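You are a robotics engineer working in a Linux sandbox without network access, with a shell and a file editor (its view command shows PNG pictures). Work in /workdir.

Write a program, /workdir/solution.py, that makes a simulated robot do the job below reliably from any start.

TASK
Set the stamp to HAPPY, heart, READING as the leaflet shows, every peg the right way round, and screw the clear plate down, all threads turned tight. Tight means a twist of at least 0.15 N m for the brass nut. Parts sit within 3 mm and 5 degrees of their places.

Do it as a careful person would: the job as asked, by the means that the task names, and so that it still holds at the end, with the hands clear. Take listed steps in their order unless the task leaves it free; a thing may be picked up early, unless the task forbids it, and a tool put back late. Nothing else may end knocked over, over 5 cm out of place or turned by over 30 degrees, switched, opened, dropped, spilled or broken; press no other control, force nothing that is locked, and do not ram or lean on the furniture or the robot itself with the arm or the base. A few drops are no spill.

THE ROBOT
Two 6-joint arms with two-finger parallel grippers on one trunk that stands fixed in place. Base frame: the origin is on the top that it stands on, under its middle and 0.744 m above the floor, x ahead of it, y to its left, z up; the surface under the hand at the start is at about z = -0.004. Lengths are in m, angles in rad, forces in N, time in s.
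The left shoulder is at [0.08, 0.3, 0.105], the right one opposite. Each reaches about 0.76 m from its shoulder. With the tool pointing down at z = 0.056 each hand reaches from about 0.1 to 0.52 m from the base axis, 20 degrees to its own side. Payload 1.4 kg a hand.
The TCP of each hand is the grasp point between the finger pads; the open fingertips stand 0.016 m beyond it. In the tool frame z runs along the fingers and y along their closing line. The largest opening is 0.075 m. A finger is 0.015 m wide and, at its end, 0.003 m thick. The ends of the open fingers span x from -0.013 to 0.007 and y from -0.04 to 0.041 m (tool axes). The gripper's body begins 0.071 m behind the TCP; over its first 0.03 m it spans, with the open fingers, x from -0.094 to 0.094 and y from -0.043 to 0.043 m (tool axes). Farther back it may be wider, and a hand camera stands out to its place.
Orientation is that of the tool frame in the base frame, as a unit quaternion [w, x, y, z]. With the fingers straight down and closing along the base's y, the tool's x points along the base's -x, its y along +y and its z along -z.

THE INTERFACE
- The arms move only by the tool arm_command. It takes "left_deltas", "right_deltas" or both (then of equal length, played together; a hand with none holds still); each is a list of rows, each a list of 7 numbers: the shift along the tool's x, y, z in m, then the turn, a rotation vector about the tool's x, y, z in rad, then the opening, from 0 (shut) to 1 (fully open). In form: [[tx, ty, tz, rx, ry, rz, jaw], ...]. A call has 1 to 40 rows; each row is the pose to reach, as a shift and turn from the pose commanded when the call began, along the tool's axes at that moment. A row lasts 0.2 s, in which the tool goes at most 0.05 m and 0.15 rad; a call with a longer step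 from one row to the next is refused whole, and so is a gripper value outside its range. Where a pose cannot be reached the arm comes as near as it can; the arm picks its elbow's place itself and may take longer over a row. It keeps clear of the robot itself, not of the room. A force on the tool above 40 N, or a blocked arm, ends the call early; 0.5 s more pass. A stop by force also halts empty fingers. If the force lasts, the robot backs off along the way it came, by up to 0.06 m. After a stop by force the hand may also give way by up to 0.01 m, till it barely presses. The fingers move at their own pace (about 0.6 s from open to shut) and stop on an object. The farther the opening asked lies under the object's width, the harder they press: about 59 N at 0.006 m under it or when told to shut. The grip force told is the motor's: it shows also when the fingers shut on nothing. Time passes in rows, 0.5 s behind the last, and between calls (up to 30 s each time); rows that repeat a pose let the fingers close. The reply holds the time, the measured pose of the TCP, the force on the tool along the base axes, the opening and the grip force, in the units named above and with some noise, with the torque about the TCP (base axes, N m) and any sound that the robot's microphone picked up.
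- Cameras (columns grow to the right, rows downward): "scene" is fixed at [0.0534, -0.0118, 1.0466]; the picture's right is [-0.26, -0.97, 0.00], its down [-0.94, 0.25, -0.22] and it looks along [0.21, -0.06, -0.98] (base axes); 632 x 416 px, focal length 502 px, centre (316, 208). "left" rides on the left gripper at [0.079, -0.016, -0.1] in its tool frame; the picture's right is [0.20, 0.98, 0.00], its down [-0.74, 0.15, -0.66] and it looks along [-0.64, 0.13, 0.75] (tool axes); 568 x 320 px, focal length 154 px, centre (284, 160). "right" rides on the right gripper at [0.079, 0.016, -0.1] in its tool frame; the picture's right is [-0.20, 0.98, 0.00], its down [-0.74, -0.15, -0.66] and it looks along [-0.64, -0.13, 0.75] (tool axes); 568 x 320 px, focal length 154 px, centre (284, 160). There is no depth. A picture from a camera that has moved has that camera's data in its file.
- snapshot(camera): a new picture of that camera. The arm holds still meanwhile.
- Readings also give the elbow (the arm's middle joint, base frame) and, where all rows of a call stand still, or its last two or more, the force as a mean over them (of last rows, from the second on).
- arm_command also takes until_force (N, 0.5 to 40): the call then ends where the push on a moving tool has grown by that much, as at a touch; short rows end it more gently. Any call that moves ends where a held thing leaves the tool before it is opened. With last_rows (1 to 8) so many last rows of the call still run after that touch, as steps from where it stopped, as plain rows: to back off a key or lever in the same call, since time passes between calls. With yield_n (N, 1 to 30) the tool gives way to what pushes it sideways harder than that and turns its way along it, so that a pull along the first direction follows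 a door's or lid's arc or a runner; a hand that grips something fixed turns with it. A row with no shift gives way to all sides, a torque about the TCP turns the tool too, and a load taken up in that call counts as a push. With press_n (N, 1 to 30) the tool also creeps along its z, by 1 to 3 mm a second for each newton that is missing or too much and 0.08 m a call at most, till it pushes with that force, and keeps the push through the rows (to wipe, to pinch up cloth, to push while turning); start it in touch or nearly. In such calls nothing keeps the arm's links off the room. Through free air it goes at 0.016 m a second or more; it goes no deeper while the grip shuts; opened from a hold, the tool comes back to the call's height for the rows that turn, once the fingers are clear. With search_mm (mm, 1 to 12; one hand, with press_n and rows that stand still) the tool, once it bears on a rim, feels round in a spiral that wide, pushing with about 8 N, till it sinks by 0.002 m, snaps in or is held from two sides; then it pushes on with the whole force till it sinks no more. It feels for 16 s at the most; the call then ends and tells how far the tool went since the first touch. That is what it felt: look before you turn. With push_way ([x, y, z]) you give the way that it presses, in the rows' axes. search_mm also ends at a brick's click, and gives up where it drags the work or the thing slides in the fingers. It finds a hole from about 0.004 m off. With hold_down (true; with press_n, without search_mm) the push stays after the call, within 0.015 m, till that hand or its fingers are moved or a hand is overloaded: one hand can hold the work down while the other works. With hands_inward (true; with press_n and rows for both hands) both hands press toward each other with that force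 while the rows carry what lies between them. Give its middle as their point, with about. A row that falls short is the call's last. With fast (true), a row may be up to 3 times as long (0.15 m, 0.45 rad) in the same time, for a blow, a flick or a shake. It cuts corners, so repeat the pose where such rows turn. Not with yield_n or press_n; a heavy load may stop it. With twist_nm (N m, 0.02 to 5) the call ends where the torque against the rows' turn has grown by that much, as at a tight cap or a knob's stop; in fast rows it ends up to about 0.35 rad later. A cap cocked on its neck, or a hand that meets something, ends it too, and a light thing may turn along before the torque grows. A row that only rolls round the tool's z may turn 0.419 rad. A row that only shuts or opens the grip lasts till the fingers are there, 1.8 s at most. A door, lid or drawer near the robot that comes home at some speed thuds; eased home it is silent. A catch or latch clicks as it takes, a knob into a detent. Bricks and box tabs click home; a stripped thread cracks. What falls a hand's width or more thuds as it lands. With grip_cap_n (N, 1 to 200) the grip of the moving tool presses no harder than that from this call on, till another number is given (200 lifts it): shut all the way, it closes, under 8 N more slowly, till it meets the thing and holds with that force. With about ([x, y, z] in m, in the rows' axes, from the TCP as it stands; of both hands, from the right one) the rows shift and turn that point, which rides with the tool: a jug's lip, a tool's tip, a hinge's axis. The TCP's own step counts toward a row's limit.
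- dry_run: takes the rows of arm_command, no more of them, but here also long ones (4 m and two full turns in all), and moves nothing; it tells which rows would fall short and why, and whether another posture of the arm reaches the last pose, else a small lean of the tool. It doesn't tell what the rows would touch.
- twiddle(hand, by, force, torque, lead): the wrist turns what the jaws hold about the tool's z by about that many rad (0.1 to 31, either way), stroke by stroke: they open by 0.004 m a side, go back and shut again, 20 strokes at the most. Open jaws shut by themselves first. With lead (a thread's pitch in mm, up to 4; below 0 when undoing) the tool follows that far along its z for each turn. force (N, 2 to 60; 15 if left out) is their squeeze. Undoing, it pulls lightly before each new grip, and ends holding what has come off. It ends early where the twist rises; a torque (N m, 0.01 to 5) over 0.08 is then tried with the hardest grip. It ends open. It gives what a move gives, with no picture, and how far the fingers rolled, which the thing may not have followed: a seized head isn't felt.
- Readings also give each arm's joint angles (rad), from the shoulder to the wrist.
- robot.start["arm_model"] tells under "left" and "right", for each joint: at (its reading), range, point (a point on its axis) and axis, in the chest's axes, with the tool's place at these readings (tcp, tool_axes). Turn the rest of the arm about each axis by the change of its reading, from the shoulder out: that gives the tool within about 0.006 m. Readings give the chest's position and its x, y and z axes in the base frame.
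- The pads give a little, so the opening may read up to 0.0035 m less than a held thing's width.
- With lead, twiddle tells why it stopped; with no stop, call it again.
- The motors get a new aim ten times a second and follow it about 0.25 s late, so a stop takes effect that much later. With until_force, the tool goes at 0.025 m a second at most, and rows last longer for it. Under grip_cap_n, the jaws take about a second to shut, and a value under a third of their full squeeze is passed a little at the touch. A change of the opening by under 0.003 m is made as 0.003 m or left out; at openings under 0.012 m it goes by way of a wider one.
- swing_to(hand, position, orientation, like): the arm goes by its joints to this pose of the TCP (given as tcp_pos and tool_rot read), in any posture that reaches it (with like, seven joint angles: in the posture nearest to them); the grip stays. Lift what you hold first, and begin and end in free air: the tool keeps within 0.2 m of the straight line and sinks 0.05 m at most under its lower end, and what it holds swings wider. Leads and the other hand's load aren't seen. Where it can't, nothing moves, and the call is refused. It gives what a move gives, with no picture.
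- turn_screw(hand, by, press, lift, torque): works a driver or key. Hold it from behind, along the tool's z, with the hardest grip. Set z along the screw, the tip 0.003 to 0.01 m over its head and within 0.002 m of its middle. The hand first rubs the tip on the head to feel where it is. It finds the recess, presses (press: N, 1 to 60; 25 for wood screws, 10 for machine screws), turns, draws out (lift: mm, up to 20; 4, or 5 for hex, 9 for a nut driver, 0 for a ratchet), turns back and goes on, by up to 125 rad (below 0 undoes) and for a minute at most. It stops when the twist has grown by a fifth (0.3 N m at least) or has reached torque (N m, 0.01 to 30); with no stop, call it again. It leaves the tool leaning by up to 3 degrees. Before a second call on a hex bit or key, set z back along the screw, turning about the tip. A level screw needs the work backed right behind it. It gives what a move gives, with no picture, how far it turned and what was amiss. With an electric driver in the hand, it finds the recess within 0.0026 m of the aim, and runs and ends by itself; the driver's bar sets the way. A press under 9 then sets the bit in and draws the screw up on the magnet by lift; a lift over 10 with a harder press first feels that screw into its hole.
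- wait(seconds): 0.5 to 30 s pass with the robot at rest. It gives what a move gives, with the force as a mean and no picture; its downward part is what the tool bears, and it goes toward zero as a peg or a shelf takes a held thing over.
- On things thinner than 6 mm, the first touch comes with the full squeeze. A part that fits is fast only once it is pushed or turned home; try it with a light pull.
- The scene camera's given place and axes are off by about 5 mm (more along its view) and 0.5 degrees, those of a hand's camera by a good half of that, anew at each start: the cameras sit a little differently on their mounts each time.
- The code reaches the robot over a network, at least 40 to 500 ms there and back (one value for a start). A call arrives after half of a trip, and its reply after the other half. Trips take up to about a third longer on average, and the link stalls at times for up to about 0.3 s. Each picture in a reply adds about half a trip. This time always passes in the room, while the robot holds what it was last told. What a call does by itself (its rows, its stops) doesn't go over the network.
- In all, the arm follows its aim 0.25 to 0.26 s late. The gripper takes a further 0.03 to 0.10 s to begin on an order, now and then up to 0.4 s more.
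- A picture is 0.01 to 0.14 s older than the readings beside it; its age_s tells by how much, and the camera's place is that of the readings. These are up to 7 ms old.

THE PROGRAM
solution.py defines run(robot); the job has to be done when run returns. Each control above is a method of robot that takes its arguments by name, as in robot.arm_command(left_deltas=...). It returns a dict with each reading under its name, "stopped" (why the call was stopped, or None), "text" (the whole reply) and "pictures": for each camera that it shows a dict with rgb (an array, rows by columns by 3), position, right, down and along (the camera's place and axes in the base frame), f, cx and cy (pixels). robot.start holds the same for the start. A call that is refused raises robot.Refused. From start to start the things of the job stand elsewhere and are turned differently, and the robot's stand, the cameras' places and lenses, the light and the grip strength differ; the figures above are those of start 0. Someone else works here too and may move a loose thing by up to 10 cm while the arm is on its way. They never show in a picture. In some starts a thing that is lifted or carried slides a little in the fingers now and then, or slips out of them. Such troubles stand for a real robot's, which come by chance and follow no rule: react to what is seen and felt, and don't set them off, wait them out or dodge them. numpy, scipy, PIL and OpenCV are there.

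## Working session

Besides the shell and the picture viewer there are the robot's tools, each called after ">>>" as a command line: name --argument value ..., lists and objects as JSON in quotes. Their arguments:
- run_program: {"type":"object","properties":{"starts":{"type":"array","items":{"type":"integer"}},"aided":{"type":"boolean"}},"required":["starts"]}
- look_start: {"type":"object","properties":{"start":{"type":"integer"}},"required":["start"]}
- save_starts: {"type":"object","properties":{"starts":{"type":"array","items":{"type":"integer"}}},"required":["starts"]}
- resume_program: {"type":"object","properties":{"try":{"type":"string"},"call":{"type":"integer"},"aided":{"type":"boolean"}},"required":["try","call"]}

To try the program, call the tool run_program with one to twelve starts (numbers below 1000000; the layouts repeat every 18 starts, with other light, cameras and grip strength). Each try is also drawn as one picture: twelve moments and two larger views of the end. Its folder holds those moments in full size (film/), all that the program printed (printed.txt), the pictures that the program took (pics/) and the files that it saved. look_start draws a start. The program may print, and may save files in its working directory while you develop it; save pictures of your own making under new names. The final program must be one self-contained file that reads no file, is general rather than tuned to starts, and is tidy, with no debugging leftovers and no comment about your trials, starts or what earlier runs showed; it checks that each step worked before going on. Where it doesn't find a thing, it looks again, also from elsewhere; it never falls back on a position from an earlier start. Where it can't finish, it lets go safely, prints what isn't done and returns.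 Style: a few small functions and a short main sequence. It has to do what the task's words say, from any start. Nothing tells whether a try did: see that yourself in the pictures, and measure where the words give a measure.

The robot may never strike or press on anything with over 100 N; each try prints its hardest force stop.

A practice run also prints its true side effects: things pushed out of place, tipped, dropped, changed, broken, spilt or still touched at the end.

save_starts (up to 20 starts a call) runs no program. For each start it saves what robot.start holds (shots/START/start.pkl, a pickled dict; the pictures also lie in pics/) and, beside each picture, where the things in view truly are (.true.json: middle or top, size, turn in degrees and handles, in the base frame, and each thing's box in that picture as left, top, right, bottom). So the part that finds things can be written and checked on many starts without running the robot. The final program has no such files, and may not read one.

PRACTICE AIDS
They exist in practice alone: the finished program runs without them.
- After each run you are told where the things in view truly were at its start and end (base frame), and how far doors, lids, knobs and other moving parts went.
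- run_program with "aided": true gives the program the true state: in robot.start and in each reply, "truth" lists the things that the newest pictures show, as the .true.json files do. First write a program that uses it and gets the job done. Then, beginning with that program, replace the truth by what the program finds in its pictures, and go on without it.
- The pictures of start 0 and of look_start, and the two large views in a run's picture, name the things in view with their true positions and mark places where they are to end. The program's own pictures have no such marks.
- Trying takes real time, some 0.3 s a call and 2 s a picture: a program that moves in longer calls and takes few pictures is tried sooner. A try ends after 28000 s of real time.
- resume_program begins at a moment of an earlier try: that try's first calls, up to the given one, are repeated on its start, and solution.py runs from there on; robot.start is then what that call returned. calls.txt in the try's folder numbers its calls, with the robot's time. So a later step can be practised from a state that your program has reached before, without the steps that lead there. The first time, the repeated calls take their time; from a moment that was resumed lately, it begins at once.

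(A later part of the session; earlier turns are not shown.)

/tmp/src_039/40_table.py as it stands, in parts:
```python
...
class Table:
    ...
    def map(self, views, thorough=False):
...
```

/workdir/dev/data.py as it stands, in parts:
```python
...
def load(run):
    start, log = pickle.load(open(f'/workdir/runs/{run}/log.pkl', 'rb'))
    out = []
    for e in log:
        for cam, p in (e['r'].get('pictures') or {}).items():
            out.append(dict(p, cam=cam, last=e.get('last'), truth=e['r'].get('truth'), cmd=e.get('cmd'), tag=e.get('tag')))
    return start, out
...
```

>>> run_program --starts '[132,135,142,125,126,130,136,138,133,137]'

```text
start 132: the program ran to its end; ended at 2969 s after 1274 calls; force stops 0; side effects: none; picture: runs/039_start132/film.png
truly, at the start (base frame, m): stamp holder middle [0.394, -0.293, 0.026], turned 160.0 degrees; letter a peg middle [0.368, -0.035, 0.02], turned -79.0 degrees; letter a peg middle [0.376, -0.075, 0.02], turned -79.0 degrees; letter d peg middle [0.324, -0.044, 0.02], turned -79.0 degrees; letter e peg middle [0.36, -0.194, 0.002], turned 72.0 degrees; letter g peg middle [0.34, -0.124, 0.02], turned -79.0 degrees; letter h peg middle [0.236, -0.037, 0.02], turned 48.0 degrees; letter i peg middle [0.289, -0.093, 0.02], turned -79.0 degrees; letter n peg middle [0.447, -0.427, 0.002], turned 103.0 degrees; letter p peg middle [0.486, -0.571, 0.02], turned -75.0 degrees; letter p peg middle [0.422, -0.503, 0.02], turned -75.0 degrees; letter r peg middle [0.432, -0.543, 0.02], turned -75.0 degrees; letter y peg middle [0.344, -0.572, 0.02], turned -99.0 degrees; heart peg middle [0.289, -0.587, 0.002], turned 172.0 degrees; press plate middle [0.313, 0.038, 0.027], turned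 11.0 degrees; brass nut middle [0.538, -0.515, 0.006], turned -122.0 degrees
truly, at the end (base frame, m): stamp holder middle [0.393, -0.295, 0.026], turned 158.0 degrees; letter a peg middle [0.415, -0.323, 0.016], turned 158.0 degrees; letter a peg middle [0.419, -0.285, 0.016], turned 158.0 degrees; letter d peg middle [0.4, -0.278, 0.016], turned 158.0 degrees; letter e peg middle [0.438, -0.293, 0.016], turned 158.0 degrees; letter g peg middle [0.343, -0.256, 0.016], turned 159.0 degrees; letter h peg middle [0.434, -0.331, 0.016], turned 159.0 degrees; letter i peg middle [0.381, -0.271, 0.016], turned 159.0 degrees; letter n peg middle [0.362, -0.263, 0.016], turned 159.0 degrees; letter p peg middle [0.377, -0.308, 0.016], turned 158.0 degrees; letter p peg middle [0.396, -0.316, 0.016], turned 158.0 degrees; letter r peg middle [0.456, -0.301, 0.016], turned 158.0 degrees; letter y peg middle [0.358, -0.301, 0.016], turned 158.0 degrees; heart peg middle [0.339, -0.293, 0.016], turned 158.0 degrees; press plate middle [0.393, -0.295, 0.053], turned -22.0 degrees; brass nut middle [0.312, -0.263, 0.051], turned -155.0 degrees
The stamp is set and screwed down.

start 135: the program ran to its end; ended at 7688 s after 3476 calls; force stops 0; side effects: none; picture: runs/039_start135/film.png
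truly, at the start (base frame, m): stamp holder middle [0.332, 0.012, 0.025], turned 15.0 degrees; letter a peg middle [0.411, 0.238, 0.02], turned -97.0 degrees; letter a peg middle [0.407, 0.201, 0.02], turned -97.0 degrees; letter d peg middle [0.37, 0.243, 0.02], turned -97.0 degrees; letter e peg middle [0.366, 0.206, 0.02], turned -97.0 degrees; letter g peg middle [0.351, 0.093, 0.003], turned -170.0 degrees; letter h peg middle [0.285, 0.243, 0.02], turned -2.0 degrees; letter i peg middle [0.232, 0.246, 0.014], turned -3.0 degrees; letter n peg middle [0.347, -0.218, 0.02], turned -97.0 degrees; letter p peg middle [0.338, -0.291, 0.02], turned -97.0 degrees; letter p peg middle [0.307, -0.213, 0.02], turned -97.0 degrees; letter r peg middle [0.302, -0.25, 0.02], turned -97.0 degrees; letter y peg middle [0.226, -0.152, 0.014], turned 12.0 degrees; heart peg middle [0.125, -0.231, 0.014], turned 43.0 degrees; press plate middle [0.453, 0.36, 0.019], turned -165.0 degrees; brass nut middle [0.296, -0.323, 0.007], turned -82.0 degrees
truly, at the end (base frame, m): stamp holder middle [0.339, 0.011, 0.025], turned 15.0 degrees; letter d peg middle [0.343, -0.005, 0.016], turned 15.0 degrees; letter g peg middle [0.397, 0.009, 0.016], turned 15.0 degrees; letter i peg middle [0.361, 0.0, 0.016], turned -165.0 degrees; letter n peg middle [0.379, 0.005, 0.016], turned 15.0 degrees; letter p peg middle [0.325, 0.024, 0.016], turned 15.0 degrees; letter p peg middle [0.343, 0.029, 0.016], turned 15.0 degrees; letter y peg middle [0.361, 0.034, 0.016], turned 15.0 degrees; heart peg middle [0.379, 0.039, 0.016], turned 15.0 degrees; press plate middle [0.339, 0.011, 0.049], turned -165.0 degrees; brass nut middle [0.416, 0.032, 0.048], turned -156.0 degrees; tea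 towel middle [0.257, -0.622, 0.012], its own corners [[0.136, -0.649, -0.004], [0.23, -0.612, -0.004], [0.327, -0.693, -0.004], [0.243, -0.517, -0.004]], 24% lying open; yellow t-shirt middle [0.358, 0.578, 0.027], its own corners (two of the hem, then the upper outer ends) [[0.353, 0.499, -0.004], [0.354, 0.572, -0.004], [0.462, 0.615, -0.004], [0.275, 0.533, -0.004]], the middle of its top edge [0.391, 0.658, 0.0], 20% lying open; letter s peg middle [0.297, -0.286, 0.02], turned -97.0 degrees; letter board middle [0.301, -0.291, 0.003], turned -97.0 degrees; letter o peg middle [0.342, -0.254, 0.02], turned -97.0 degrees
Setback: no peg with the heart was found within reach.
The stamp is set and screwed down.

start 142: the program ran to its end; ended at 2743 s after 1162 calls; force stops 0; side effects: none; picture: runs/039_start142/film.png
truly, at the start (base frame, m): stamp holder middle [0.349, 0.054, 0.03], turned 135.0 degrees; letter a peg middle [0.418, 0.282, 0.025], turned -100.0 degrees; letter a peg middle [0.412, 0.245, 0.025], turned -100.0 degrees; letter d peg middle [0.377, 0.289, 0.025], turned -100.0 degrees; letter e peg middle [0.371, 0.252, 0.025], turned -100.0 degrees; letter g peg middle [0.345, 0.171, 0.019], turned 175.0 degrees; letter h peg middle [0.292, 0.315, 0.025], turned -45.0 degrees; letter i peg middle [0.33, 0.259, 0.025], turned -100.0 degrees; letter n peg middle [0.347, -0.105, 0.008], turned -31.0 degrees; letter p peg middle [0.357, -0.228, 0.025], turned -151.0 degrees; letter p peg middle [0.292, -0.16, 0.025], turned -103.0 degrees; letter r peg middle [0.283, -0.196, 0.025], turned -103.0 degrees; letter y peg middle [0.211, -0.155, 0.025], turned -166.0 degrees; heart peg middle [0.172, -0.196, 0.025],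 turned -135.0 degrees; press plate middle [0.374, 0.4, 0.028], turned 14.0 degrees; brass nut middle [0.258, -0.323, 0.012], turned 78.0 degrees
truly, at the end (base frame, m): stamp holder middle [0.342, 0.052, 0.03], turned 131.0 degrees; letter a peg middle [0.348, 0.02, 0.021], turned 131.0 degrees; letter g peg middle [0.318, 0.106, 0.021], turned 131.0 degrees; letter h peg middle [0.36, 0.006, 0.021], turned -49.0 degrees; letter p peg middle [0.335, 0.034, 0.021], turned 131.0 degrees; letter p peg middle [0.323, 0.048, 0.021], turned 131.0 degrees; letter r peg middle [0.391, 0.021, 0.021], turned 132.0 degrees; letter y peg middle [0.311, 0.063, 0.021], turned 131.0 degrees; heart peg middle [0.299, 0.077, 0.021], turned 131.0 degrees; press plate middle [0.342, 0.052, 0.055], turned -49.0 degrees; brass nut middle [0.395, -0.009, 0.053], turned 80.0 degrees; brass nut middle [0.289, 0.114, 0.053], turned -100.0 degrees; tea towel middle [0.23, -0.567, 0.017], its own corners [[0.108, -0.589, 0.001], [0.203, -0.556, 0.001], [0.296, -0.642, 0.001], [0.221, -0.461, 0.001]], 24% lying open; yellow t-shirt middle [0.391, 0.626, 0.032], its own corners (two of the hem, then the upper outer ends) [[0.382, 0.548, 0.001], [0.386, 0.62, 0.001], [0.496, 0.658, 0.001], [0.305, 0.585, 0.001]], the middle of its top edge [0.427, 0.705, 0.005], 20% lying open; letter board middle [0.382, 0.293, 0.008], turned -100.0 degrees; letter board middle [0.278, -0.238, 0.008], turned -103.0 degrees
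The stamp is set and screwed down.

start 125: the program ran to its end; ended at 3986 s after 1546 calls; force stops 0; side effects: none; picture: runs/039_start125/film.png
truly, at the start (base frame, m): stamp holder middle [0.361, 0.027, 0.027], turned -101.0 degrees; letter a peg middle [0.339, 0.32, 0.022], turned -93.0 degrees; letter a peg middle [0.337, 0.283, 0.022], turned -93.0 degrees; letter d peg middle [0.298, 0.322, 0.022], turned -93.0 degrees; letter e peg middle [0.296, 0.285, 0.022], turned -93.0 degrees; letter g peg middle [0.294, 0.247, 0.022], turned -93.0 degrees; letter h peg middle [0.201, 0.33, 0.022], turned 122.0 degrees; letter i peg middle [0.219, 0.285, 0.022], turned 79.0 degrees; letter n peg middle [0.453, -0.093, 0.022], turned 22.0 degrees; letter p peg middle [0.419, -0.258, 0.022], turned -4.0 degrees; letter p peg middle [0.377, -0.132, 0.022], turned -83.0 degrees; letter r peg middle [0.382, -0.169, 0.022], turned -83.0 degrees; letter y peg middle [0.279, -0.14, 0.022], turned -88.0 degrees; heart peg middle [0.25, -0.222, 0.017], turned 42.0 degrees; press plate middle [0.334, 0.435, 0.025], turned 31.0 degrees; brass nut middle [0.511, -0.169, 0.006], turned -158.0 degrees
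truly, at the end (base frame, m): stamp holder middle [0.347, 0.033, 0.027], turned -106.0 degrees; letter a peg middle [0.336, 0.055, 0.018], turned -106.0 degrees; letter a peg middle [0.371, 0.055, 0.018], turned -106.0 degrees; letter d peg middle [0.331, 0.037, 0.018], turned -106.0 degrees; letter e peg middle [0.341, 0.073, 0.018], turned -106.0 degrees; letter g peg middle [0.316, -0.017, 0.018], turned -106.0 degrees; letter h peg middle [0.376, 0.073, 0.018], turned 74.0 degrees; letter i peg middle [0.326, 0.019, 0.018], turned -105.0 degrees; letter n peg middle [0.321, 0.001, 0.018], turned 74.0 degrees; letter p peg middle [0.366, 0.037, 0.018], turned -106.0 degrees; letter p peg middle [0.361, 0.019, 0.018], turned -106.0 degrees; letter r peg middle [0.346, 0.091, 0.018], turned -106.0 degrees; press plate middle [0.347, 0.033, 0.052], turned -106.0 degrees; brass nut middle [0.326, -0.045, 0.05], turned -147.0 degrees; brass nut middle [0.369, 0.11, 0.05], turned -34.0 degrees; yellow t-shirt middle [0.165, 0.636, 0.029], its own corners (two of the hem, then the upper outer ends) [[0.185, 0.559, -0.002], [0.163, 0.628, -0.002], [0.252, 0.703, -0.002], [0.101, 0.567, -0.002]], the middle of its top edge [0.171, 0.722, 0.002], 20% lying open
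Setback: the right arm was stopped: stopped in row 8 (right hand): the held thing left the tool; the commanded pose is now the measured one.
Setback: the nut is no longer where it was.
The stamp is set and screwed down.

start 126: the program ran to its end; ended at 3129 s after 1287 calls; force stops 0; side effects: none; picture: runs/039_start126/film.png
truly, at the start (base frame, m): stamp holder middle [0.287, -0.06, 0.029], turned 13.0 degrees; letter a peg middle [0.314, 0.251, 0.024], turned -86.0 degrees; letter a peg middle [0.295, 0.087, 0.005], turned -176.0 degrees; letter d peg middle [0.269, 0.248, 0.024], turned -86.0 degrees; letter e peg middle [0.257, 0.045, 0.005], turned -117.0 degrees; letter g peg middle [0.274, 0.165, 0.024], turned -86.0 degrees; letter h peg middle [0.156, 0.23, 0.024], turned -80.0 degrees; letter i peg middle [0.191, 0.277, 0.024], turned 23.0 degrees; letter n peg middle [0.388, -0.192, 0.024], turned -81.0 degrees; letter p peg middle [0.456, -0.317, 0.024], turned -155.0 degrees; letter p peg middle [0.34, -0.166, 0.024], turned -76.0 degrees; letter r peg middle [0.35, -0.24, 0.024], turned -81.0 degrees; letter y peg middle [0.26, -0.265, 0.024], turned 176.0 degrees; heart peg middle [0.312, -0.288, 0.024], turned -81.0 degrees; press plate middle [0.268, 0.332, 0.03], turned 4.0 degrees; brass nut middle [0.469, -0.199, 0.009], turned 0.0 degrees
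truly, at the end (base frame, m): stamp holder middle [0.289, -0.06, 0.029], turned 10.0 degrees; letter a peg middle [0.256, -0.047, 0.02], turned 10.0 degrees; letter a peg middle [0.272, -0.081, 0.02], turned 10.0 degrees; letter d peg middle [0.292, -0.078, 0.02], turned 10.0 degrees; letter e peg middle [0.252, -0.084, 0.02], turned 10.0 degrees; letter g peg middle [0.353, -0.067, 0.02], turned 10.0 degrees; letter h peg middle [0.235, -0.05, 0.02], turned -170.0 degrees; letter i peg middle [0.313, -0.074, 0.02], turned 10.0 degrees; letter n peg middle [0.333, -0.071, 0.02], turned 10.0 degrees; letter p peg middle [0.276, -0.043, 0.02], turned 10.0 degrees; letter p peg middle [0.296, -0.04, 0.02], turned 10.0 degrees; letter r peg middle [0.231, -0.088, 0.02], turned 10.0 degrees; letter y peg middle [0.317, -0.036, 0.02], turned 10.0 degrees; heart peg middle [0.337, -0.033, 0.02], turned 10.0 degrees; press plate middle [0.29, -0.059, 0.057], turned -170.0 degrees; brass nut middle [0.201, -0.075, 0.055], turned -120.0 degrees
The stamp is set and screwed down.

start 130: the program ran to its end; ended at 2326 s after 1061 calls; force stops 0; side effects: none; picture: runs/039_start130/film.png
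truly, at the start (base frame, m): stamp holder middle [0.348, -0.043, 0.024], turned -160.0 degrees; letter a peg middle [0.379, 0.178, 0.019], turned -97.0 degrees; letter a peg middle [0.374, 0.141, 0.019], turned -97.0 degrees; letter d peg middle [0.338, 0.183, 0.019], turned -97.0 degrees; letter e peg middle [0.333, 0.146, 0.019], turned -97.0 degrees; letter g peg middle [0.311, 0.068, 0.013], turned 65.0 degrees; letter h peg middle [0.302, 0.223, 0.019], turned -137.0 degrees; letter i peg middle [0.264, 0.206, 0.019], turned 138.0 degrees; letter n peg middle [0.35, -0.229, 0.013], turned -148.0 degrees; letter p peg middle [0.327, -0.356, 0.019], turned -93.0 degrees; letter p peg middle [0.29, -0.28, 0.019], turned -93.0 degrees; letter r peg middle [0.288, -0.317, 0.019], turned -93.0 degrees; letter y peg middle [0.194, -0.204, 0.013], turned -93.0 degrees; heart peg middle [0.146, -0.309, 0.013], turned -142.0 degrees; press plate middle [0.389, 0.313, 0.012], turned -14.0 degrees; brass nut middle [0.375, -0.392, 0.006], turned -98.0 degrees
truly, at the end (base frame, m): stamp holder middle [0.346, -0.046, 0.024], turned -158.0 degrees; letter a peg middle [0.357, -0.023, 0.015], turned -158.0 degrees; letter a peg middle [0.378, -0.05, 0.015], turned -158.0 degrees; letter d peg middle [0.339, -0.03, 0.015], turned -158.0 degrees; letter e peg middle [0.374, -0.016, 0.015], turned -158.0 degrees; letter g peg middle [0.288, -0.051, 0.015], turned -158.0 degrees; letter h peg middle [0.395, -0.044, 0.015], turned 22.0 degrees; letter i peg middle [0.322, -0.037, 0.015], turned 22.0 degrees; letter n peg middle [0.305, -0.044, 0.015], turned -158.0 degrees; letter p peg middle [0.343, -0.064, 0.015], turned -158.0 degrees; letter p peg middle [0.36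, -0.057, 0.015], turned -158.0 degrees; letter r peg middle [0.391, -0.009, 0.015], turned -158.0 degrees; letter y peg middle [0.326, -0.071, 0.015], turned -158.0 degrees; heart peg middle [0.309, -0.079, 0.015], turned -158.0 degrees; press plate middle [0.346, -0.046, 0.049], turned -158.0 degrees; brass nut middle [0.42, -0.016, 0.047], turned 102.0 degrees
The stamp is set and screwed down.

start 136: the program ran to its end; ended at 2394 s after 1098 calls; force stops 0; side effects: none; picture: runs/039_start136/film.png
truly, at the start (base frame, m): stamp holder middle [0.282, -0.124, 0.025], turned 38.0 degrees; letter a peg middle [0.406, 0.156, 0.02], turned -96.0 degrees; letter a peg middle [0.402, 0.114, 0.02], turned -96.0 degrees; letter d peg middle [0.36, 0.161, 0.02], turned -96.0 degrees; letter e peg middle [0.356, 0.119, 0.02], turned -96.0 degrees; letter g peg middle [0.352, 0.077, 0.02], turned -96.0 degrees; letter h peg middle [0.314, 0.165, 0.02], turned -96.0 degrees; letter i peg middle [0.288, 0.046, 0.02], turned -99.0 degrees; letter n peg middle [0.442, -0.346, 0.02], turned -116.0 degrees; letter p peg middle [0.361, -0.478, 0.02], turned 0.0 degrees; letter p peg middle [0.316, -0.282, 0.02], turned -96.0 degrees; letter r peg middle [0.312, -0.324, 0.02], turned -96.0 degrees; letter y peg middle [0.234, -0.313, 0.02], turned -91.0 degrees; heart peg middle [0.226, -0.365, 0.02], turned -83.0 degrees; press plate middle [0.374, 0.245, 0.026], turned -6.0 degrees; brass nut middle [0.417, -0.455, 0.005], turned -92.0 degrees
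truly, at the end (base frame, m): stamp holder middle [0.278, -0.123, 0.025], turned 37.0 degrees; letter a peg middle [0.272, -0.15, 0.016], turned 37.0 degrees; letter a peg middle [0.241, -0.127, 0.016], turned 37.0 degrees; letter d peg middle [0.289, -0.137, 0.016], turned 37.0 degrees; letter e peg middle [0.256, -0.163, 0.016], turned 37.0 degrees; letter g peg middle [0.34, -0.1, 0.016], turned 37.0 degrees; letter h peg middle [0.224, -0.139, 0.016], turned -143.0 degrees; letter i peg middle [0.306, -0.125, 0.016], turned -143.0 degrees; letter n peg middle [0.323, -0.112, 0.016], turned -143.0 degrees; letter p peg middle [0.275, -0.101, 0.016], turned 37.0 degrees; letter p peg middle [0.258, -0.114, 0.016], turned 37.0 degrees; letter r peg middle [0.239, -0.176, 0.016], turned 37.0 degrees; letter y peg middle [0.291, -0.088, 0.016], turned 37.0 degrees; heart peg middle [0.308, -0.076, 0.016], turned 37.0 degrees; press plate middle [0.278, -0.122, 0.054], turned 37.0 degrees; brass nut middle [0.35, -0.068, 0.051], turned 103.0 degrees
The stamp is set and screwed down.

start 138: the program ran to its end; ended at 3131 s after 1214 calls; force stops 0; side effects: none; picture: runs/039_start138/film.png
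truly, at the start (base frame, m): stamp holder middle [0.292, 0.098, 0.026], turned -6.0 degrees; letter a peg middle [0.46, 0.318, 0.021], turned -110.0 degrees; letter a peg middle [0.448, 0.283, 0.021], turned -110.0 degrees; letter d peg middle [0.422, 0.332, 0.021], turned -110.0 degrees; letter e peg middle [0.409, 0.297, 0.021], turned -110.0 degrees; letter g peg middle [0.396, 0.262, 0.021], turned -110.0 degrees; letter h peg middle [0.325, 0.367, 0.021], turned 2.0 degrees; letter i peg middle [0.313, 0.29, 0.021], turned -130.0 degrees; letter n peg middle [0.396, -0.104, 0.021], turned -161.0 degrees; letter p peg middle [0.315, -0.23, 0.021], turned -116.0 degrees; letter p peg middle [0.297, -0.112, 0.021], turned -101.0 degrees; letter r peg middle [0.29, -0.149, 0.021], turned -101.0 degrees; letter y peg middle [0.25, -0.141, 0.021], turned -101.0 degrees; heart peg middle [0.182, -0.141, 0.021], turned -151.0 degrees; press plate middle [0.464, 0.46, 0.013], turned 161.0 degrees; brass nut middle [0.331, -0.338, 0.002], turned 4.0 degrees
truly, at the end (base frame, m): stamp holder middle [0.295, 0.108, 0.026], turned -16.0 degrees; letter a peg middle [0.273, 0.097, 0.017], turned -16.0 degrees; letter a peg middle [0.273, 0.132, 0.017], turned -16.0 degrees; letter d peg middle [0.291, 0.092, 0.017], turned -16.0 degrees; letter e peg middle [0.255, 0.103, 0.017], turned -16.0 degrees; letter g peg middle [0.344, 0.076, 0.017], turned -16.0 degrees; letter h peg middle [0.255, 0.137, 0.017], turned -16.0 degrees; letter i peg middle [0.308, 0.087, 0.017], turned 164.0 degrees; letter n peg middle [0.326, 0.082, 0.017], turned 164.0 degrees; letter r peg middle [0.237, 0.108, 0.017], turned -16.0 degrees; heart peg middle [0.344, 0.112, 0.017],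 turned -16.0 degrees; press plate middle [0.295, 0.108, 0.051], turned 164.0 degrees; brass nut middle [0.372, 0.086, 0.048], turned -18.0 degrees; brass nut middle [0.218, 0.13, 0.049], turned 75.0 degrees; tea towel middle [0.199, -0.518, 0.013], its own corners [[0.076, -0.532, -0.003], [0.173, -0.505, -0.003], [0.261, -0.596, -0.003], [0.197, -0.411, -0.004]], 24% lying open; letter k peg middle [0.358, 0.275, 0.021], turned -109.0 degrees
Setback: the nut is no longer where it was.
The stamp is set and screwed down.

start 133: the program ran to its end; ended at 2967 s after 1345 calls; force stops 0; side effects: none; picture: runs/039_start133/film.png
truly, at the start (base frame, m): stamp holder middle [0.341, -0.043, 0.024], turned 12.0 degrees; letter a peg middle [0.321, 0.231, 0.019], turned -84.0 degrees; letter a peg middle [0.325, 0.193, 0.019], turned -84.0 degrees; letter d peg middle [0.279, 0.226, 0.019], turned -84.0 degrees; letter e peg middle [0.332, 0.075, 0.001], turned -81.0 degrees; letter g peg middle [0.287, 0.149, 0.019], turned -84.0 degrees; letter h peg middle [0.127, 0.186, 0.001], turned 177.0 degrees; letter i peg middle [0.267, 0.102, 0.013], turned -65.0 degrees; letter n peg middle [0.417, -0.152, 0.001], turned -108.0 degrees; letter p peg middle [0.449, -0.278, 0.019], turned 63.0 degrees; letter p peg middle [0.341, -0.236, 0.019], turned -80.0 degrees; letter r peg middle [0.321, -0.176, 0.013], turned -125.0 degrees; letter y peg middle [0.252, -0.165, 0.013], turned 110.0 degrees; heart peg middle [0.27, -0.316, 0.019], turned -26.0 degrees; press plate middle [0.275, 0.305, 0.024], turned 6.0 degrees; brass nut middle [0.25, -0.415, 0.002], turned -164.0 degrees
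truly, at the end (base frame, m): stamp holder middle [0.336, -0.048, 0.024], turned 12.0 degrees; letter a peg middle [0.32, -0.07, 0.015], turned 12.0 degrees; letter a peg middle [0.304, -0.038, 0.015], turned 12.0 degrees; letter d peg middle [0.339, -0.066, 0.015], turned 12.0 degrees; letter e peg middle [0.301, -0.073, 0.015], turned 12.0 degrees; letter g peg middle [0.396, -0.054, 0.014], turned 12.0 degrees; letter h peg middle [0.285, -0.041, 0.015], turned -168.0 degrees; letter i peg middle [0.358, -0.062, 0.015], turned -168.0 degrees; letter n peg middle [0.377, -0.058, 0.015], turned 12.0 degrees; letter p peg middle [0.322, -0.033, 0.015], turned 12.0 degrees; letter p peg middle [0.341, -0.029, 0.015], turned 12.0 degrees; letter r peg middle [0.282, -0.078, 0.015], turned 12.0 degrees; letter y peg middle [0.36, -0.025, 0.015], turned 12.0 degrees; heart peg middle [0.379, -0.021, 0.015], turned 12.0 degrees; press plate middle [0.336, -0.048, 0.049], turned -168.0 degrees; brass nut middle [0.417, -0.031, 0.047], turned 89.0 degrees
Setback: the N is no longer where it was.
The stamp is set and screwed down.

start 137: the program ran to its end; ended at 3213 s after 1337 calls; force stops 0; side effects: none; picture: runs/039_start137/film.png
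truly, at the start (base frame, m): stamp holder middle [0.371, 0.048, 0.025], turned -1.0 degrees; letter a peg middle [0.434, 0.303, 0.02], turned -97.0 degrees; letter a peg middle [0.43, 0.265, 0.02], turned -97.0 degrees; letter d peg middle [0.392, 0.309, 0.02], turned -97.0 degrees; letter e peg middle [0.387, 0.27, 0.02], turned -97.0 degrees; letter g peg middle [0.486, 0.283, 0.02], turned 119.0 degrees; letter h peg middle [0.296, 0.301, 0.02], turned -82.0 degrees; letter i peg middle [0.312, 0.346, 0.02], turned -171.0 degrees; letter n peg middle [0.323, -0.064, 0.002], turned -105.0 degrees; letter p peg middle [0.318, -0.271, 0.02], turned 78.0 degrees; letter p peg middle [0.322, -0.154, 0.02], turned -103.0 degrees; letter r peg middle [0.313, -0.192, 0.02], turned -103.0 degrees; letter y peg middle [0.231, -0.137, 0.02], turned -168.0 degrees; heart peg middle [0.234, -0.176, 0.02], turned -149.0 degrees; press plate middle [0.482, 0.435, 0.016], turned -11.0 degrees; brass nut middle [0.199, -0.234, 0.006], turned -22.0 degrees
truly, at the end (base frame, m): stamp holder middle [0.377, 0.051, 0.025], turned 2.0 degrees; letter a peg middle [0.358, 0.033, 0.016], turned 1.0 degrees; letter a peg middle [0.347, 0.067, 0.016], turned 2.0 degrees; letter d peg middle [0.377, 0.033, 0.016], turned 2.0 degrees; letter e peg middle [0.338, 0.032, 0.016], turned 2.0 degrees; letter g peg middle [0.436, 0.035, 0.016], turned 2.0 degrees; letter h peg middle [0.327, 0.067, 0.016], turned -179.0 degrees; letter i peg middle [0.397, 0.033, 0.016], turned -178.0 degrees; letter n peg middle [0.416, 0.034, 0.016], turned -178.0 degrees; letter r peg middle [0.319, 0.032, 0.016], turned 2.0 degrees; press plate middle [0.377, 0.05, 0.051], turned 2.0 degrees;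 brass nut middle [0.293, 0.048, 0.049], turned 54.0 degrees; brass nut middle [0.461, 0.053, 0.049], turned 88.0 degrees; tea towel middle [0.291, -0.557, 0.01], its own corners [[0.171, -0.587, -0.006], [0.264, -0.548, -0.006], [0.363, -0.626, -0.006], [0.275, -0.452, -0.006]], 24% lying open; yellow t-shirt middle [0.359, 0.646, 0.025], its own corners (two of the hem, then the upper outer ends) [[0.357, 0.566, -0.005], [0.355, 0.639, -0.005], [0.462, 0.685, -0.006], [0.278, 0.598, -0.006]], the middle of its top edge [0.39, 0.727, -0.002], 20% lying open; letter board middle [0.397, 0.313, 0.002], turned -97.0 degrees
The stamp is set and screwed down.
```

```bash
cd /workdir && ls runs/039_start132 runs/039_start132/film && tail -12 runs/039_start132/calls.txt | cut -c1-400; for d in runs/039_*; do echo $d $(grep -c -i "torque" $d/calls.txt) $(ls $d/pics | wc -l); done
```

```text
runs/039_start132:
calls.txt
film
film.png
pics
printed.txt
solution.py

runs/039_start132/film:
00_0s.png
01_52s.png
02_132s.png
03_220s.png
04_470s.png
05_723s.png
06_1006s.png
07_1245s.png
08_1709s.png
09_2102s.png
10_2728s.png
11_2969s.png
1263 2946.9 s arm_command
1264 2947.1 s snapshot
1265 2948.7 s arm_command
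1266 2950.1 s arm_command
1267 2951.5 s arm_command
1268 2952.4 s swing_to
1269 2953.8 s arm_command
1270 2956.7 s arm_command
1271 2961.0 s arm_command
1272 2962.0 s swing_to
1273 2968.0 s arm_command
1274 2969.1 s arm_command
runs/039_start125 0 828
runs/039_start126 0 630
runs/039_start130 0 544
runs/039_start132 0 634
runs/039_start133 0 706
runs/039_start135 0 702
runs/039_start136 0 544
runs/039_start137 0 680
runs/039_start138 0 674
runs/039_start142 0 554
```

View /workdir/runs/039_start135/film.png

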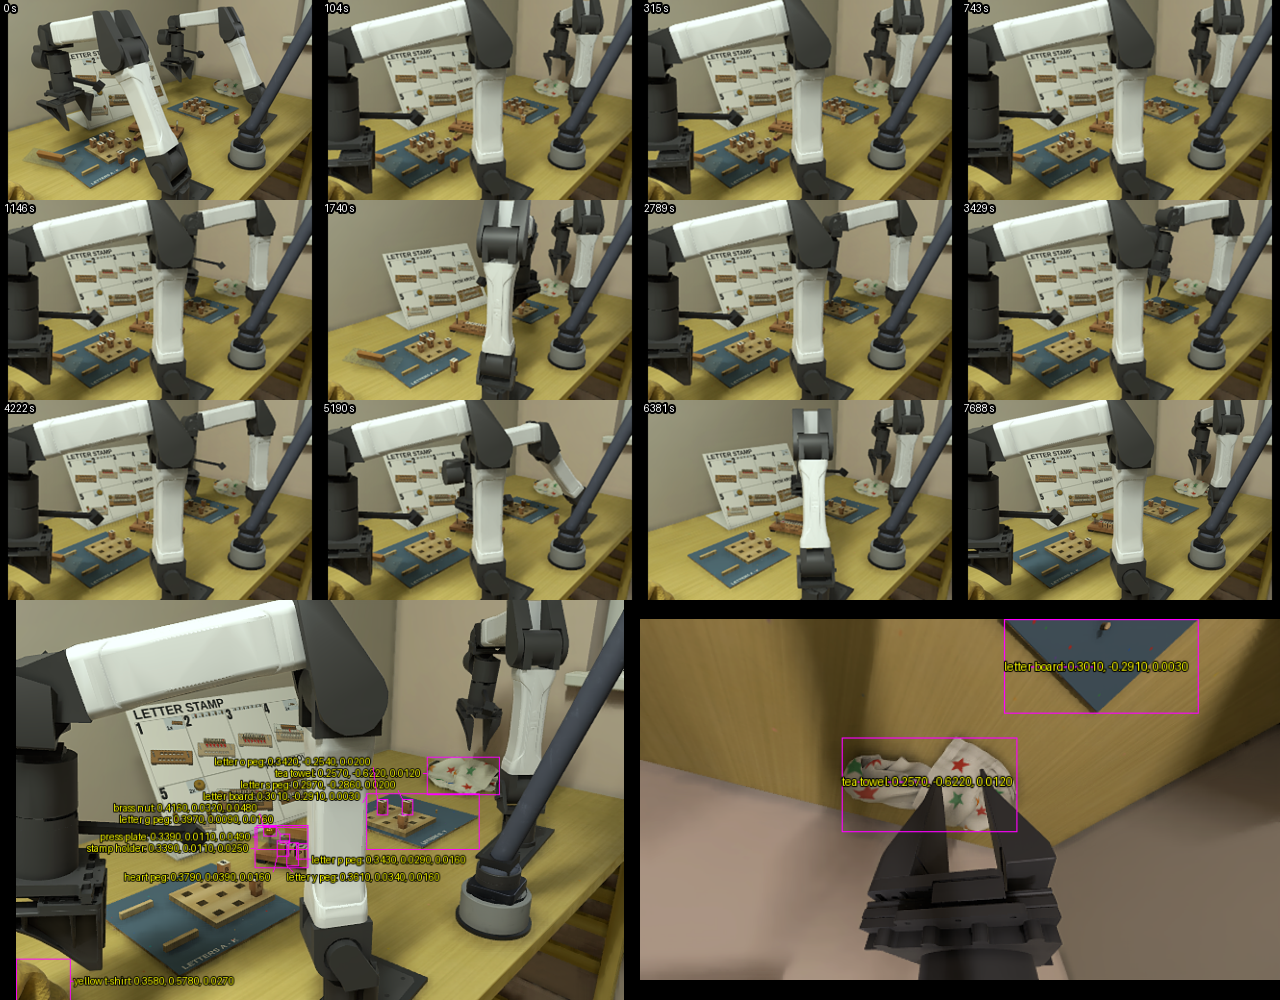

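```bash
cd /workdir && ls runs/039_start132/pics | tail -6 && cat runs/039_start132/pics/$(ls runs/039_start132/pics | grep json | tail -1) | head -c 600; cat > dev/e1.py <<'E'
import sys,glob,cv2,numpy as np
tiles=[]
for d in sorted(glob.glob(f'runs/{sys.argv[1]}_*')):
    P=sorted(glob.glob(d+'/pics/*.png'),key=lambda p:int(p.split('/')[-1].split('_')[0]))
    im=cv2.imread(P[-int(sys.argv[2]) if len(sys.argv)>2 else -1])
    cv2.putText(im,d[-3:],(4,20),0,0.7,(0,255,255),2); tiles.append(im)
while len(tiles)%3: tiles.append(tiles[0]*0)
cv2.imwrite('v/a.png',np.vstack([np.hstack(tiles[i:i+3]) for i in range(0,len(tiles),3)]))
E
mkdir -p v; python3 dev/e1.py 039
```

```text
967_right.json
967_right.png
979_right.json
979_right.png
991_right.json
991_right.png
{"position": [0.3185, -0.3427, 0.171], "right": [-0.9972, -0.0729, 0.0193], "down": [-0.0432, 0.7631, 0.6448], "along": [-0.0617, 0.6422, -0.7641], "f": 153.6, "cx": 284.0, "cy": 160.0, "age_s": 0.016}
```

```bash
cd /workdir && python3 dev/e1.py 039 && ls -la v/a.png && cmp solution.py runs/039_start132/solution.py && echo same
```

```text
-rw-r--r-- 1 agent agent 2747909 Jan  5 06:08 v/a.png
same
```

View /workdir/v/a.png

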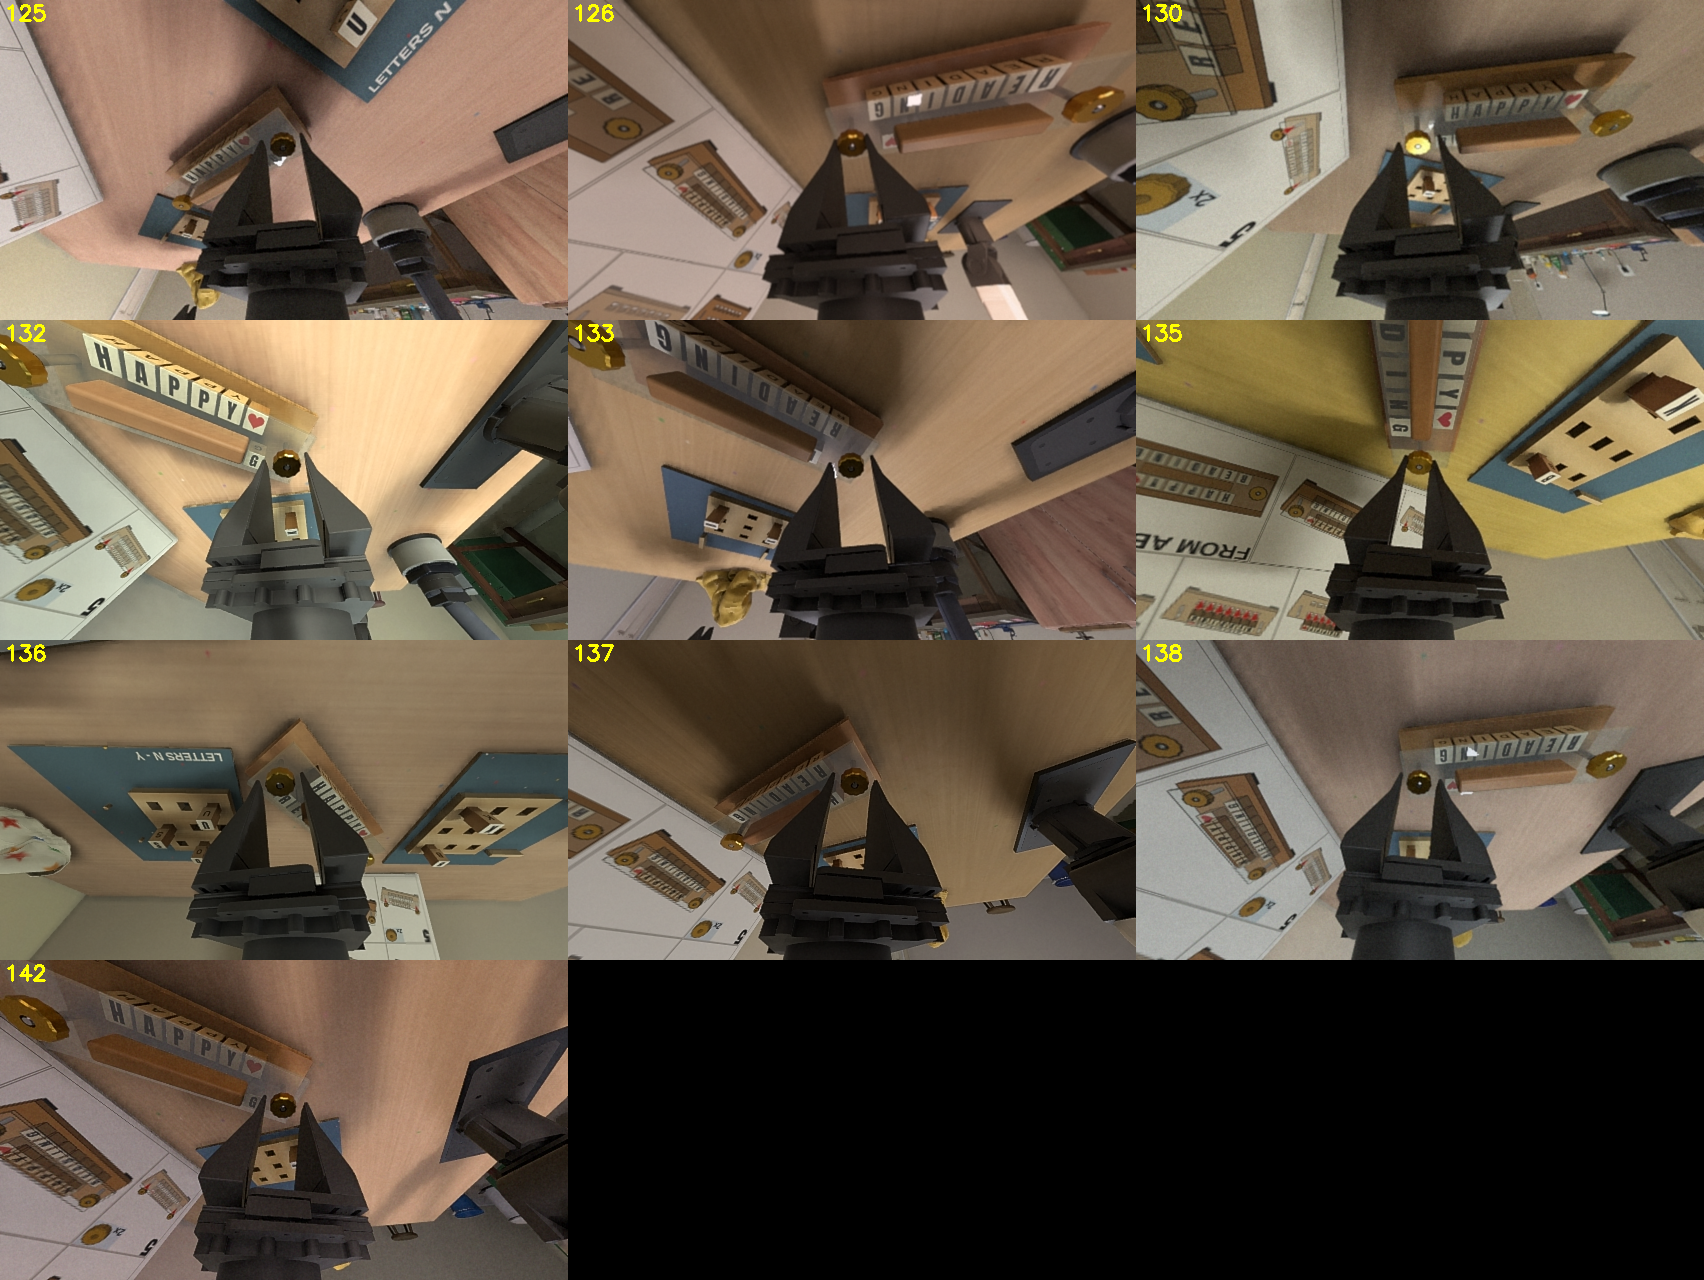

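```bash
cd /workdir && cat > dev/e2.py <<'E'
import sys,glob,json,numpy as np
for s in sys.argv[2:]:
    d=glob.glob(f'runs/{sys.argv[1]}_start{s}')[0]
    P=sorted(glob.glob(d+'/pics/*.json'),key=lambda p:int(p.split('/')[-1].split('_')[0]))
    n=[int(p.split('/')[-1].split('_')[0]) for p in P]
    A=np.array([json.load(open(p))['along'] for p in P])
    jump=np.r_[0,np.linalg.norm(np.diff(A,axis=0),axis=1)>0.25]*(np.r_[9,np.diff(n)]<=3)
    dens=np.convolve(jump,np.ones(8),'full')[7:]>=5
    starts=[i for i in range(1,len(P)) if dens[i] and not dens[max(0,i-12):i].any()]
    print(s,len(P),n[:3],n[-3:],[(i,n[i]) for i in starts])
E
python3 dev/e2.py 039 125 133 138 135 142 137
```

```text
125 414 [0, 0, 0] [1597, 1611, 1613] [(215, 665), (296, 851)]
133 353 [0, 0, 0] [1396, 1404, 1406] [(103, 295)]
138 337 [0, 0, 0] [1269, 1277, 1280] [(238, 703)]
135 351 [0, 0, 0] [3555, 3559, 3561] [(190, 2454)]
142 277 [0, 0, 0] [1211, 1223, 1225] []
137 340 [0, 0, 0] [1392, 1400, 1402] []
```

```bash
cd /workdir && cat > dev/e3.py <<'E'
import sys,glob,cv2,numpy as np
tiles=[]
for a in sys.argv[2:]:
    s,r=a.split(':'); d=glob.glob(f'runs/{sys.argv[1]}_start{s}')[0]
    P=sorted(glob.glob(d+'/pics/*.png'),key=lambda p:int(p.split('/')[-1].split('_')[0]))
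    for i in (range(*map(int,r.split('-'))) if '-' in r else map(int,r.split(','))):
        im=cv2.imread(P[i])[10:250,124:444].copy()
        cv2.putText(im,f'{s} {i} '+P[i].split('/')[-1][:-4],(2,14),0,0.45,(0,255,255),1); tiles.append(im)
while len(tiles)%5: tiles.append(tiles[0]*0)
cv2.imwrite('v/a.png',np.vstack([np.hstack(tiles[i:i+5]) for i in range(0,len(tiles),5)]))
E
python3 dev/e3.py 039 125:213-218 125:294-299 133:101-106 138:236-241; ls -la v/a.png
```

```text
-rw-r--r-- 1 agent agent 2423581 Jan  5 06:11 v/a.png
```

View /workdir/v/a.png

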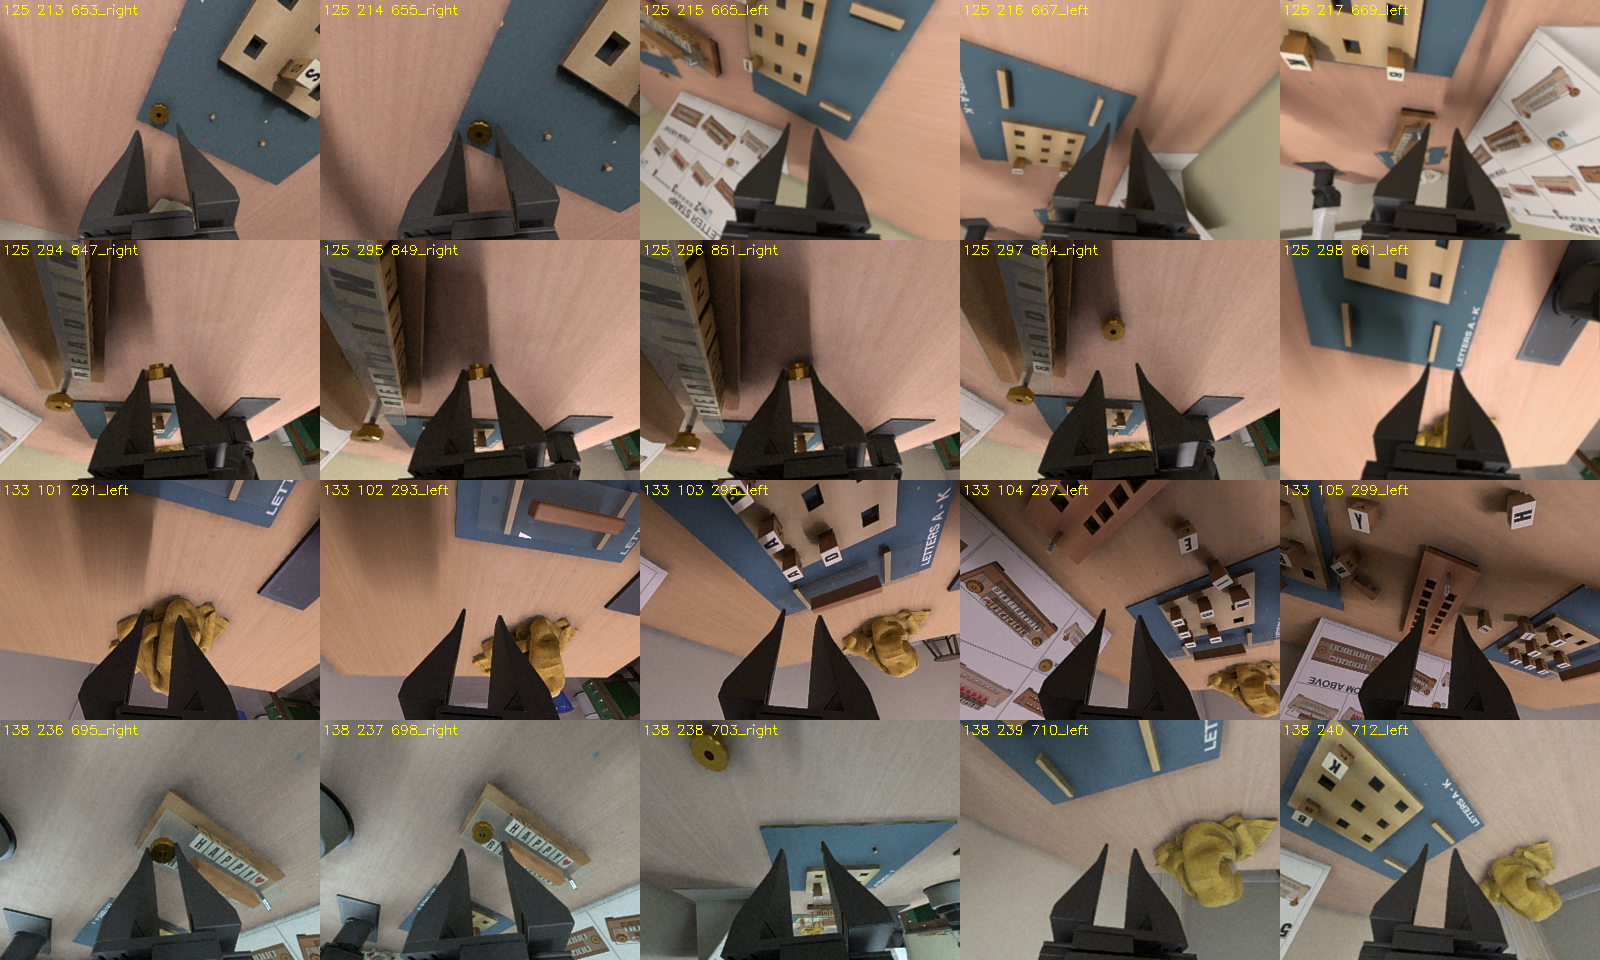

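```bash
cd /workdir && cat > dev/e4.py <<'E'
# top-down crops of the finished stamp from the late hand pictures
import sys,glob,json,cv2,numpy as np
H={'135':(0.339,0.011,15,0.045),'142':(0.342,0.052,131,0.051),'125':(0.347,0.033,-106,0.048),'138':(0.295,0.108,-16,0.047),'137':(0.377,0.051,2,0.047)}
rows=[]
for s,(x,y,a,z) in H.items():
    z-=0.008
    d=glob.glob(f'runs/039_start{s}')[0]
    P=sorted(glob.glob(d+'/pics/*.json'),key=lambda p:int(p.split('/')[-1].split('_')[0]))[-50:]
    a=np.radians(a); R=np.array([[np.cos(a),-np.sin(a)],[np.sin(a),np.cos(a)]])
    def proj(c,uv):
        W=np.dstack([uv@R.T+[x,y],np.full(uv.shape[:2],z)])-c['position']
        return np.float32(np.dstack([W@c['right'],W@c['down']])/np.maximum(W@c['along'],1e-3)[...,None]*c['f']+[c['cx'],c['cy']])
    u,v=np.meshgrid(np.linspace(-.11,.11,400),np.linspace(.05,-.05,182)); uv=np.dstack([u,v])
    tiles=[]
    for side in (1,-1):
      for end in (-1,1):
        def worth(p):
            c=json.load(open(p)); l=(np.array(c['position'][:2])-[x,y])@R
            px=proj(c,np.array([[[k*end*0.02,side*0.018] for k in range(4)]]))[0]
            ok=((px[:,1]>2)&(px[:,1]<150)&(px[:,0]>0)&(px[:,0]<568)).mean()
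            return ok+0.5*(l[1]*side>-0.01)-np.hypot(l[0]-end*0.04,l[1]-side*0.018)
        p=max(P,key=worth); im=cv2.remap(cv2.imread(p[:-4]+'png'),proj(json.load(open(p)),uv),None,cv2.INTER_CUBIC)
        im=np.uint8(255*(im/255.)**0.7); cv2.putText(im,s,(2,14),0,0.5,(0,255,255),1); tiles.append(im)
    rows.append(np.hstack(tiles))
cv2.imwrite('v/b.png',np.vstack(rows))
E
python3 dev/e4.py; python3 dev/e3.py 039 133:91-101; ls -la v/a.png v/b.png
```

```text
-rw-r--r-- 1 agent agent 1137299 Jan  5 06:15 v/a.png
-rw-r--r-- 1 agent agent 1642324 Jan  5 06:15 v/b.png
```

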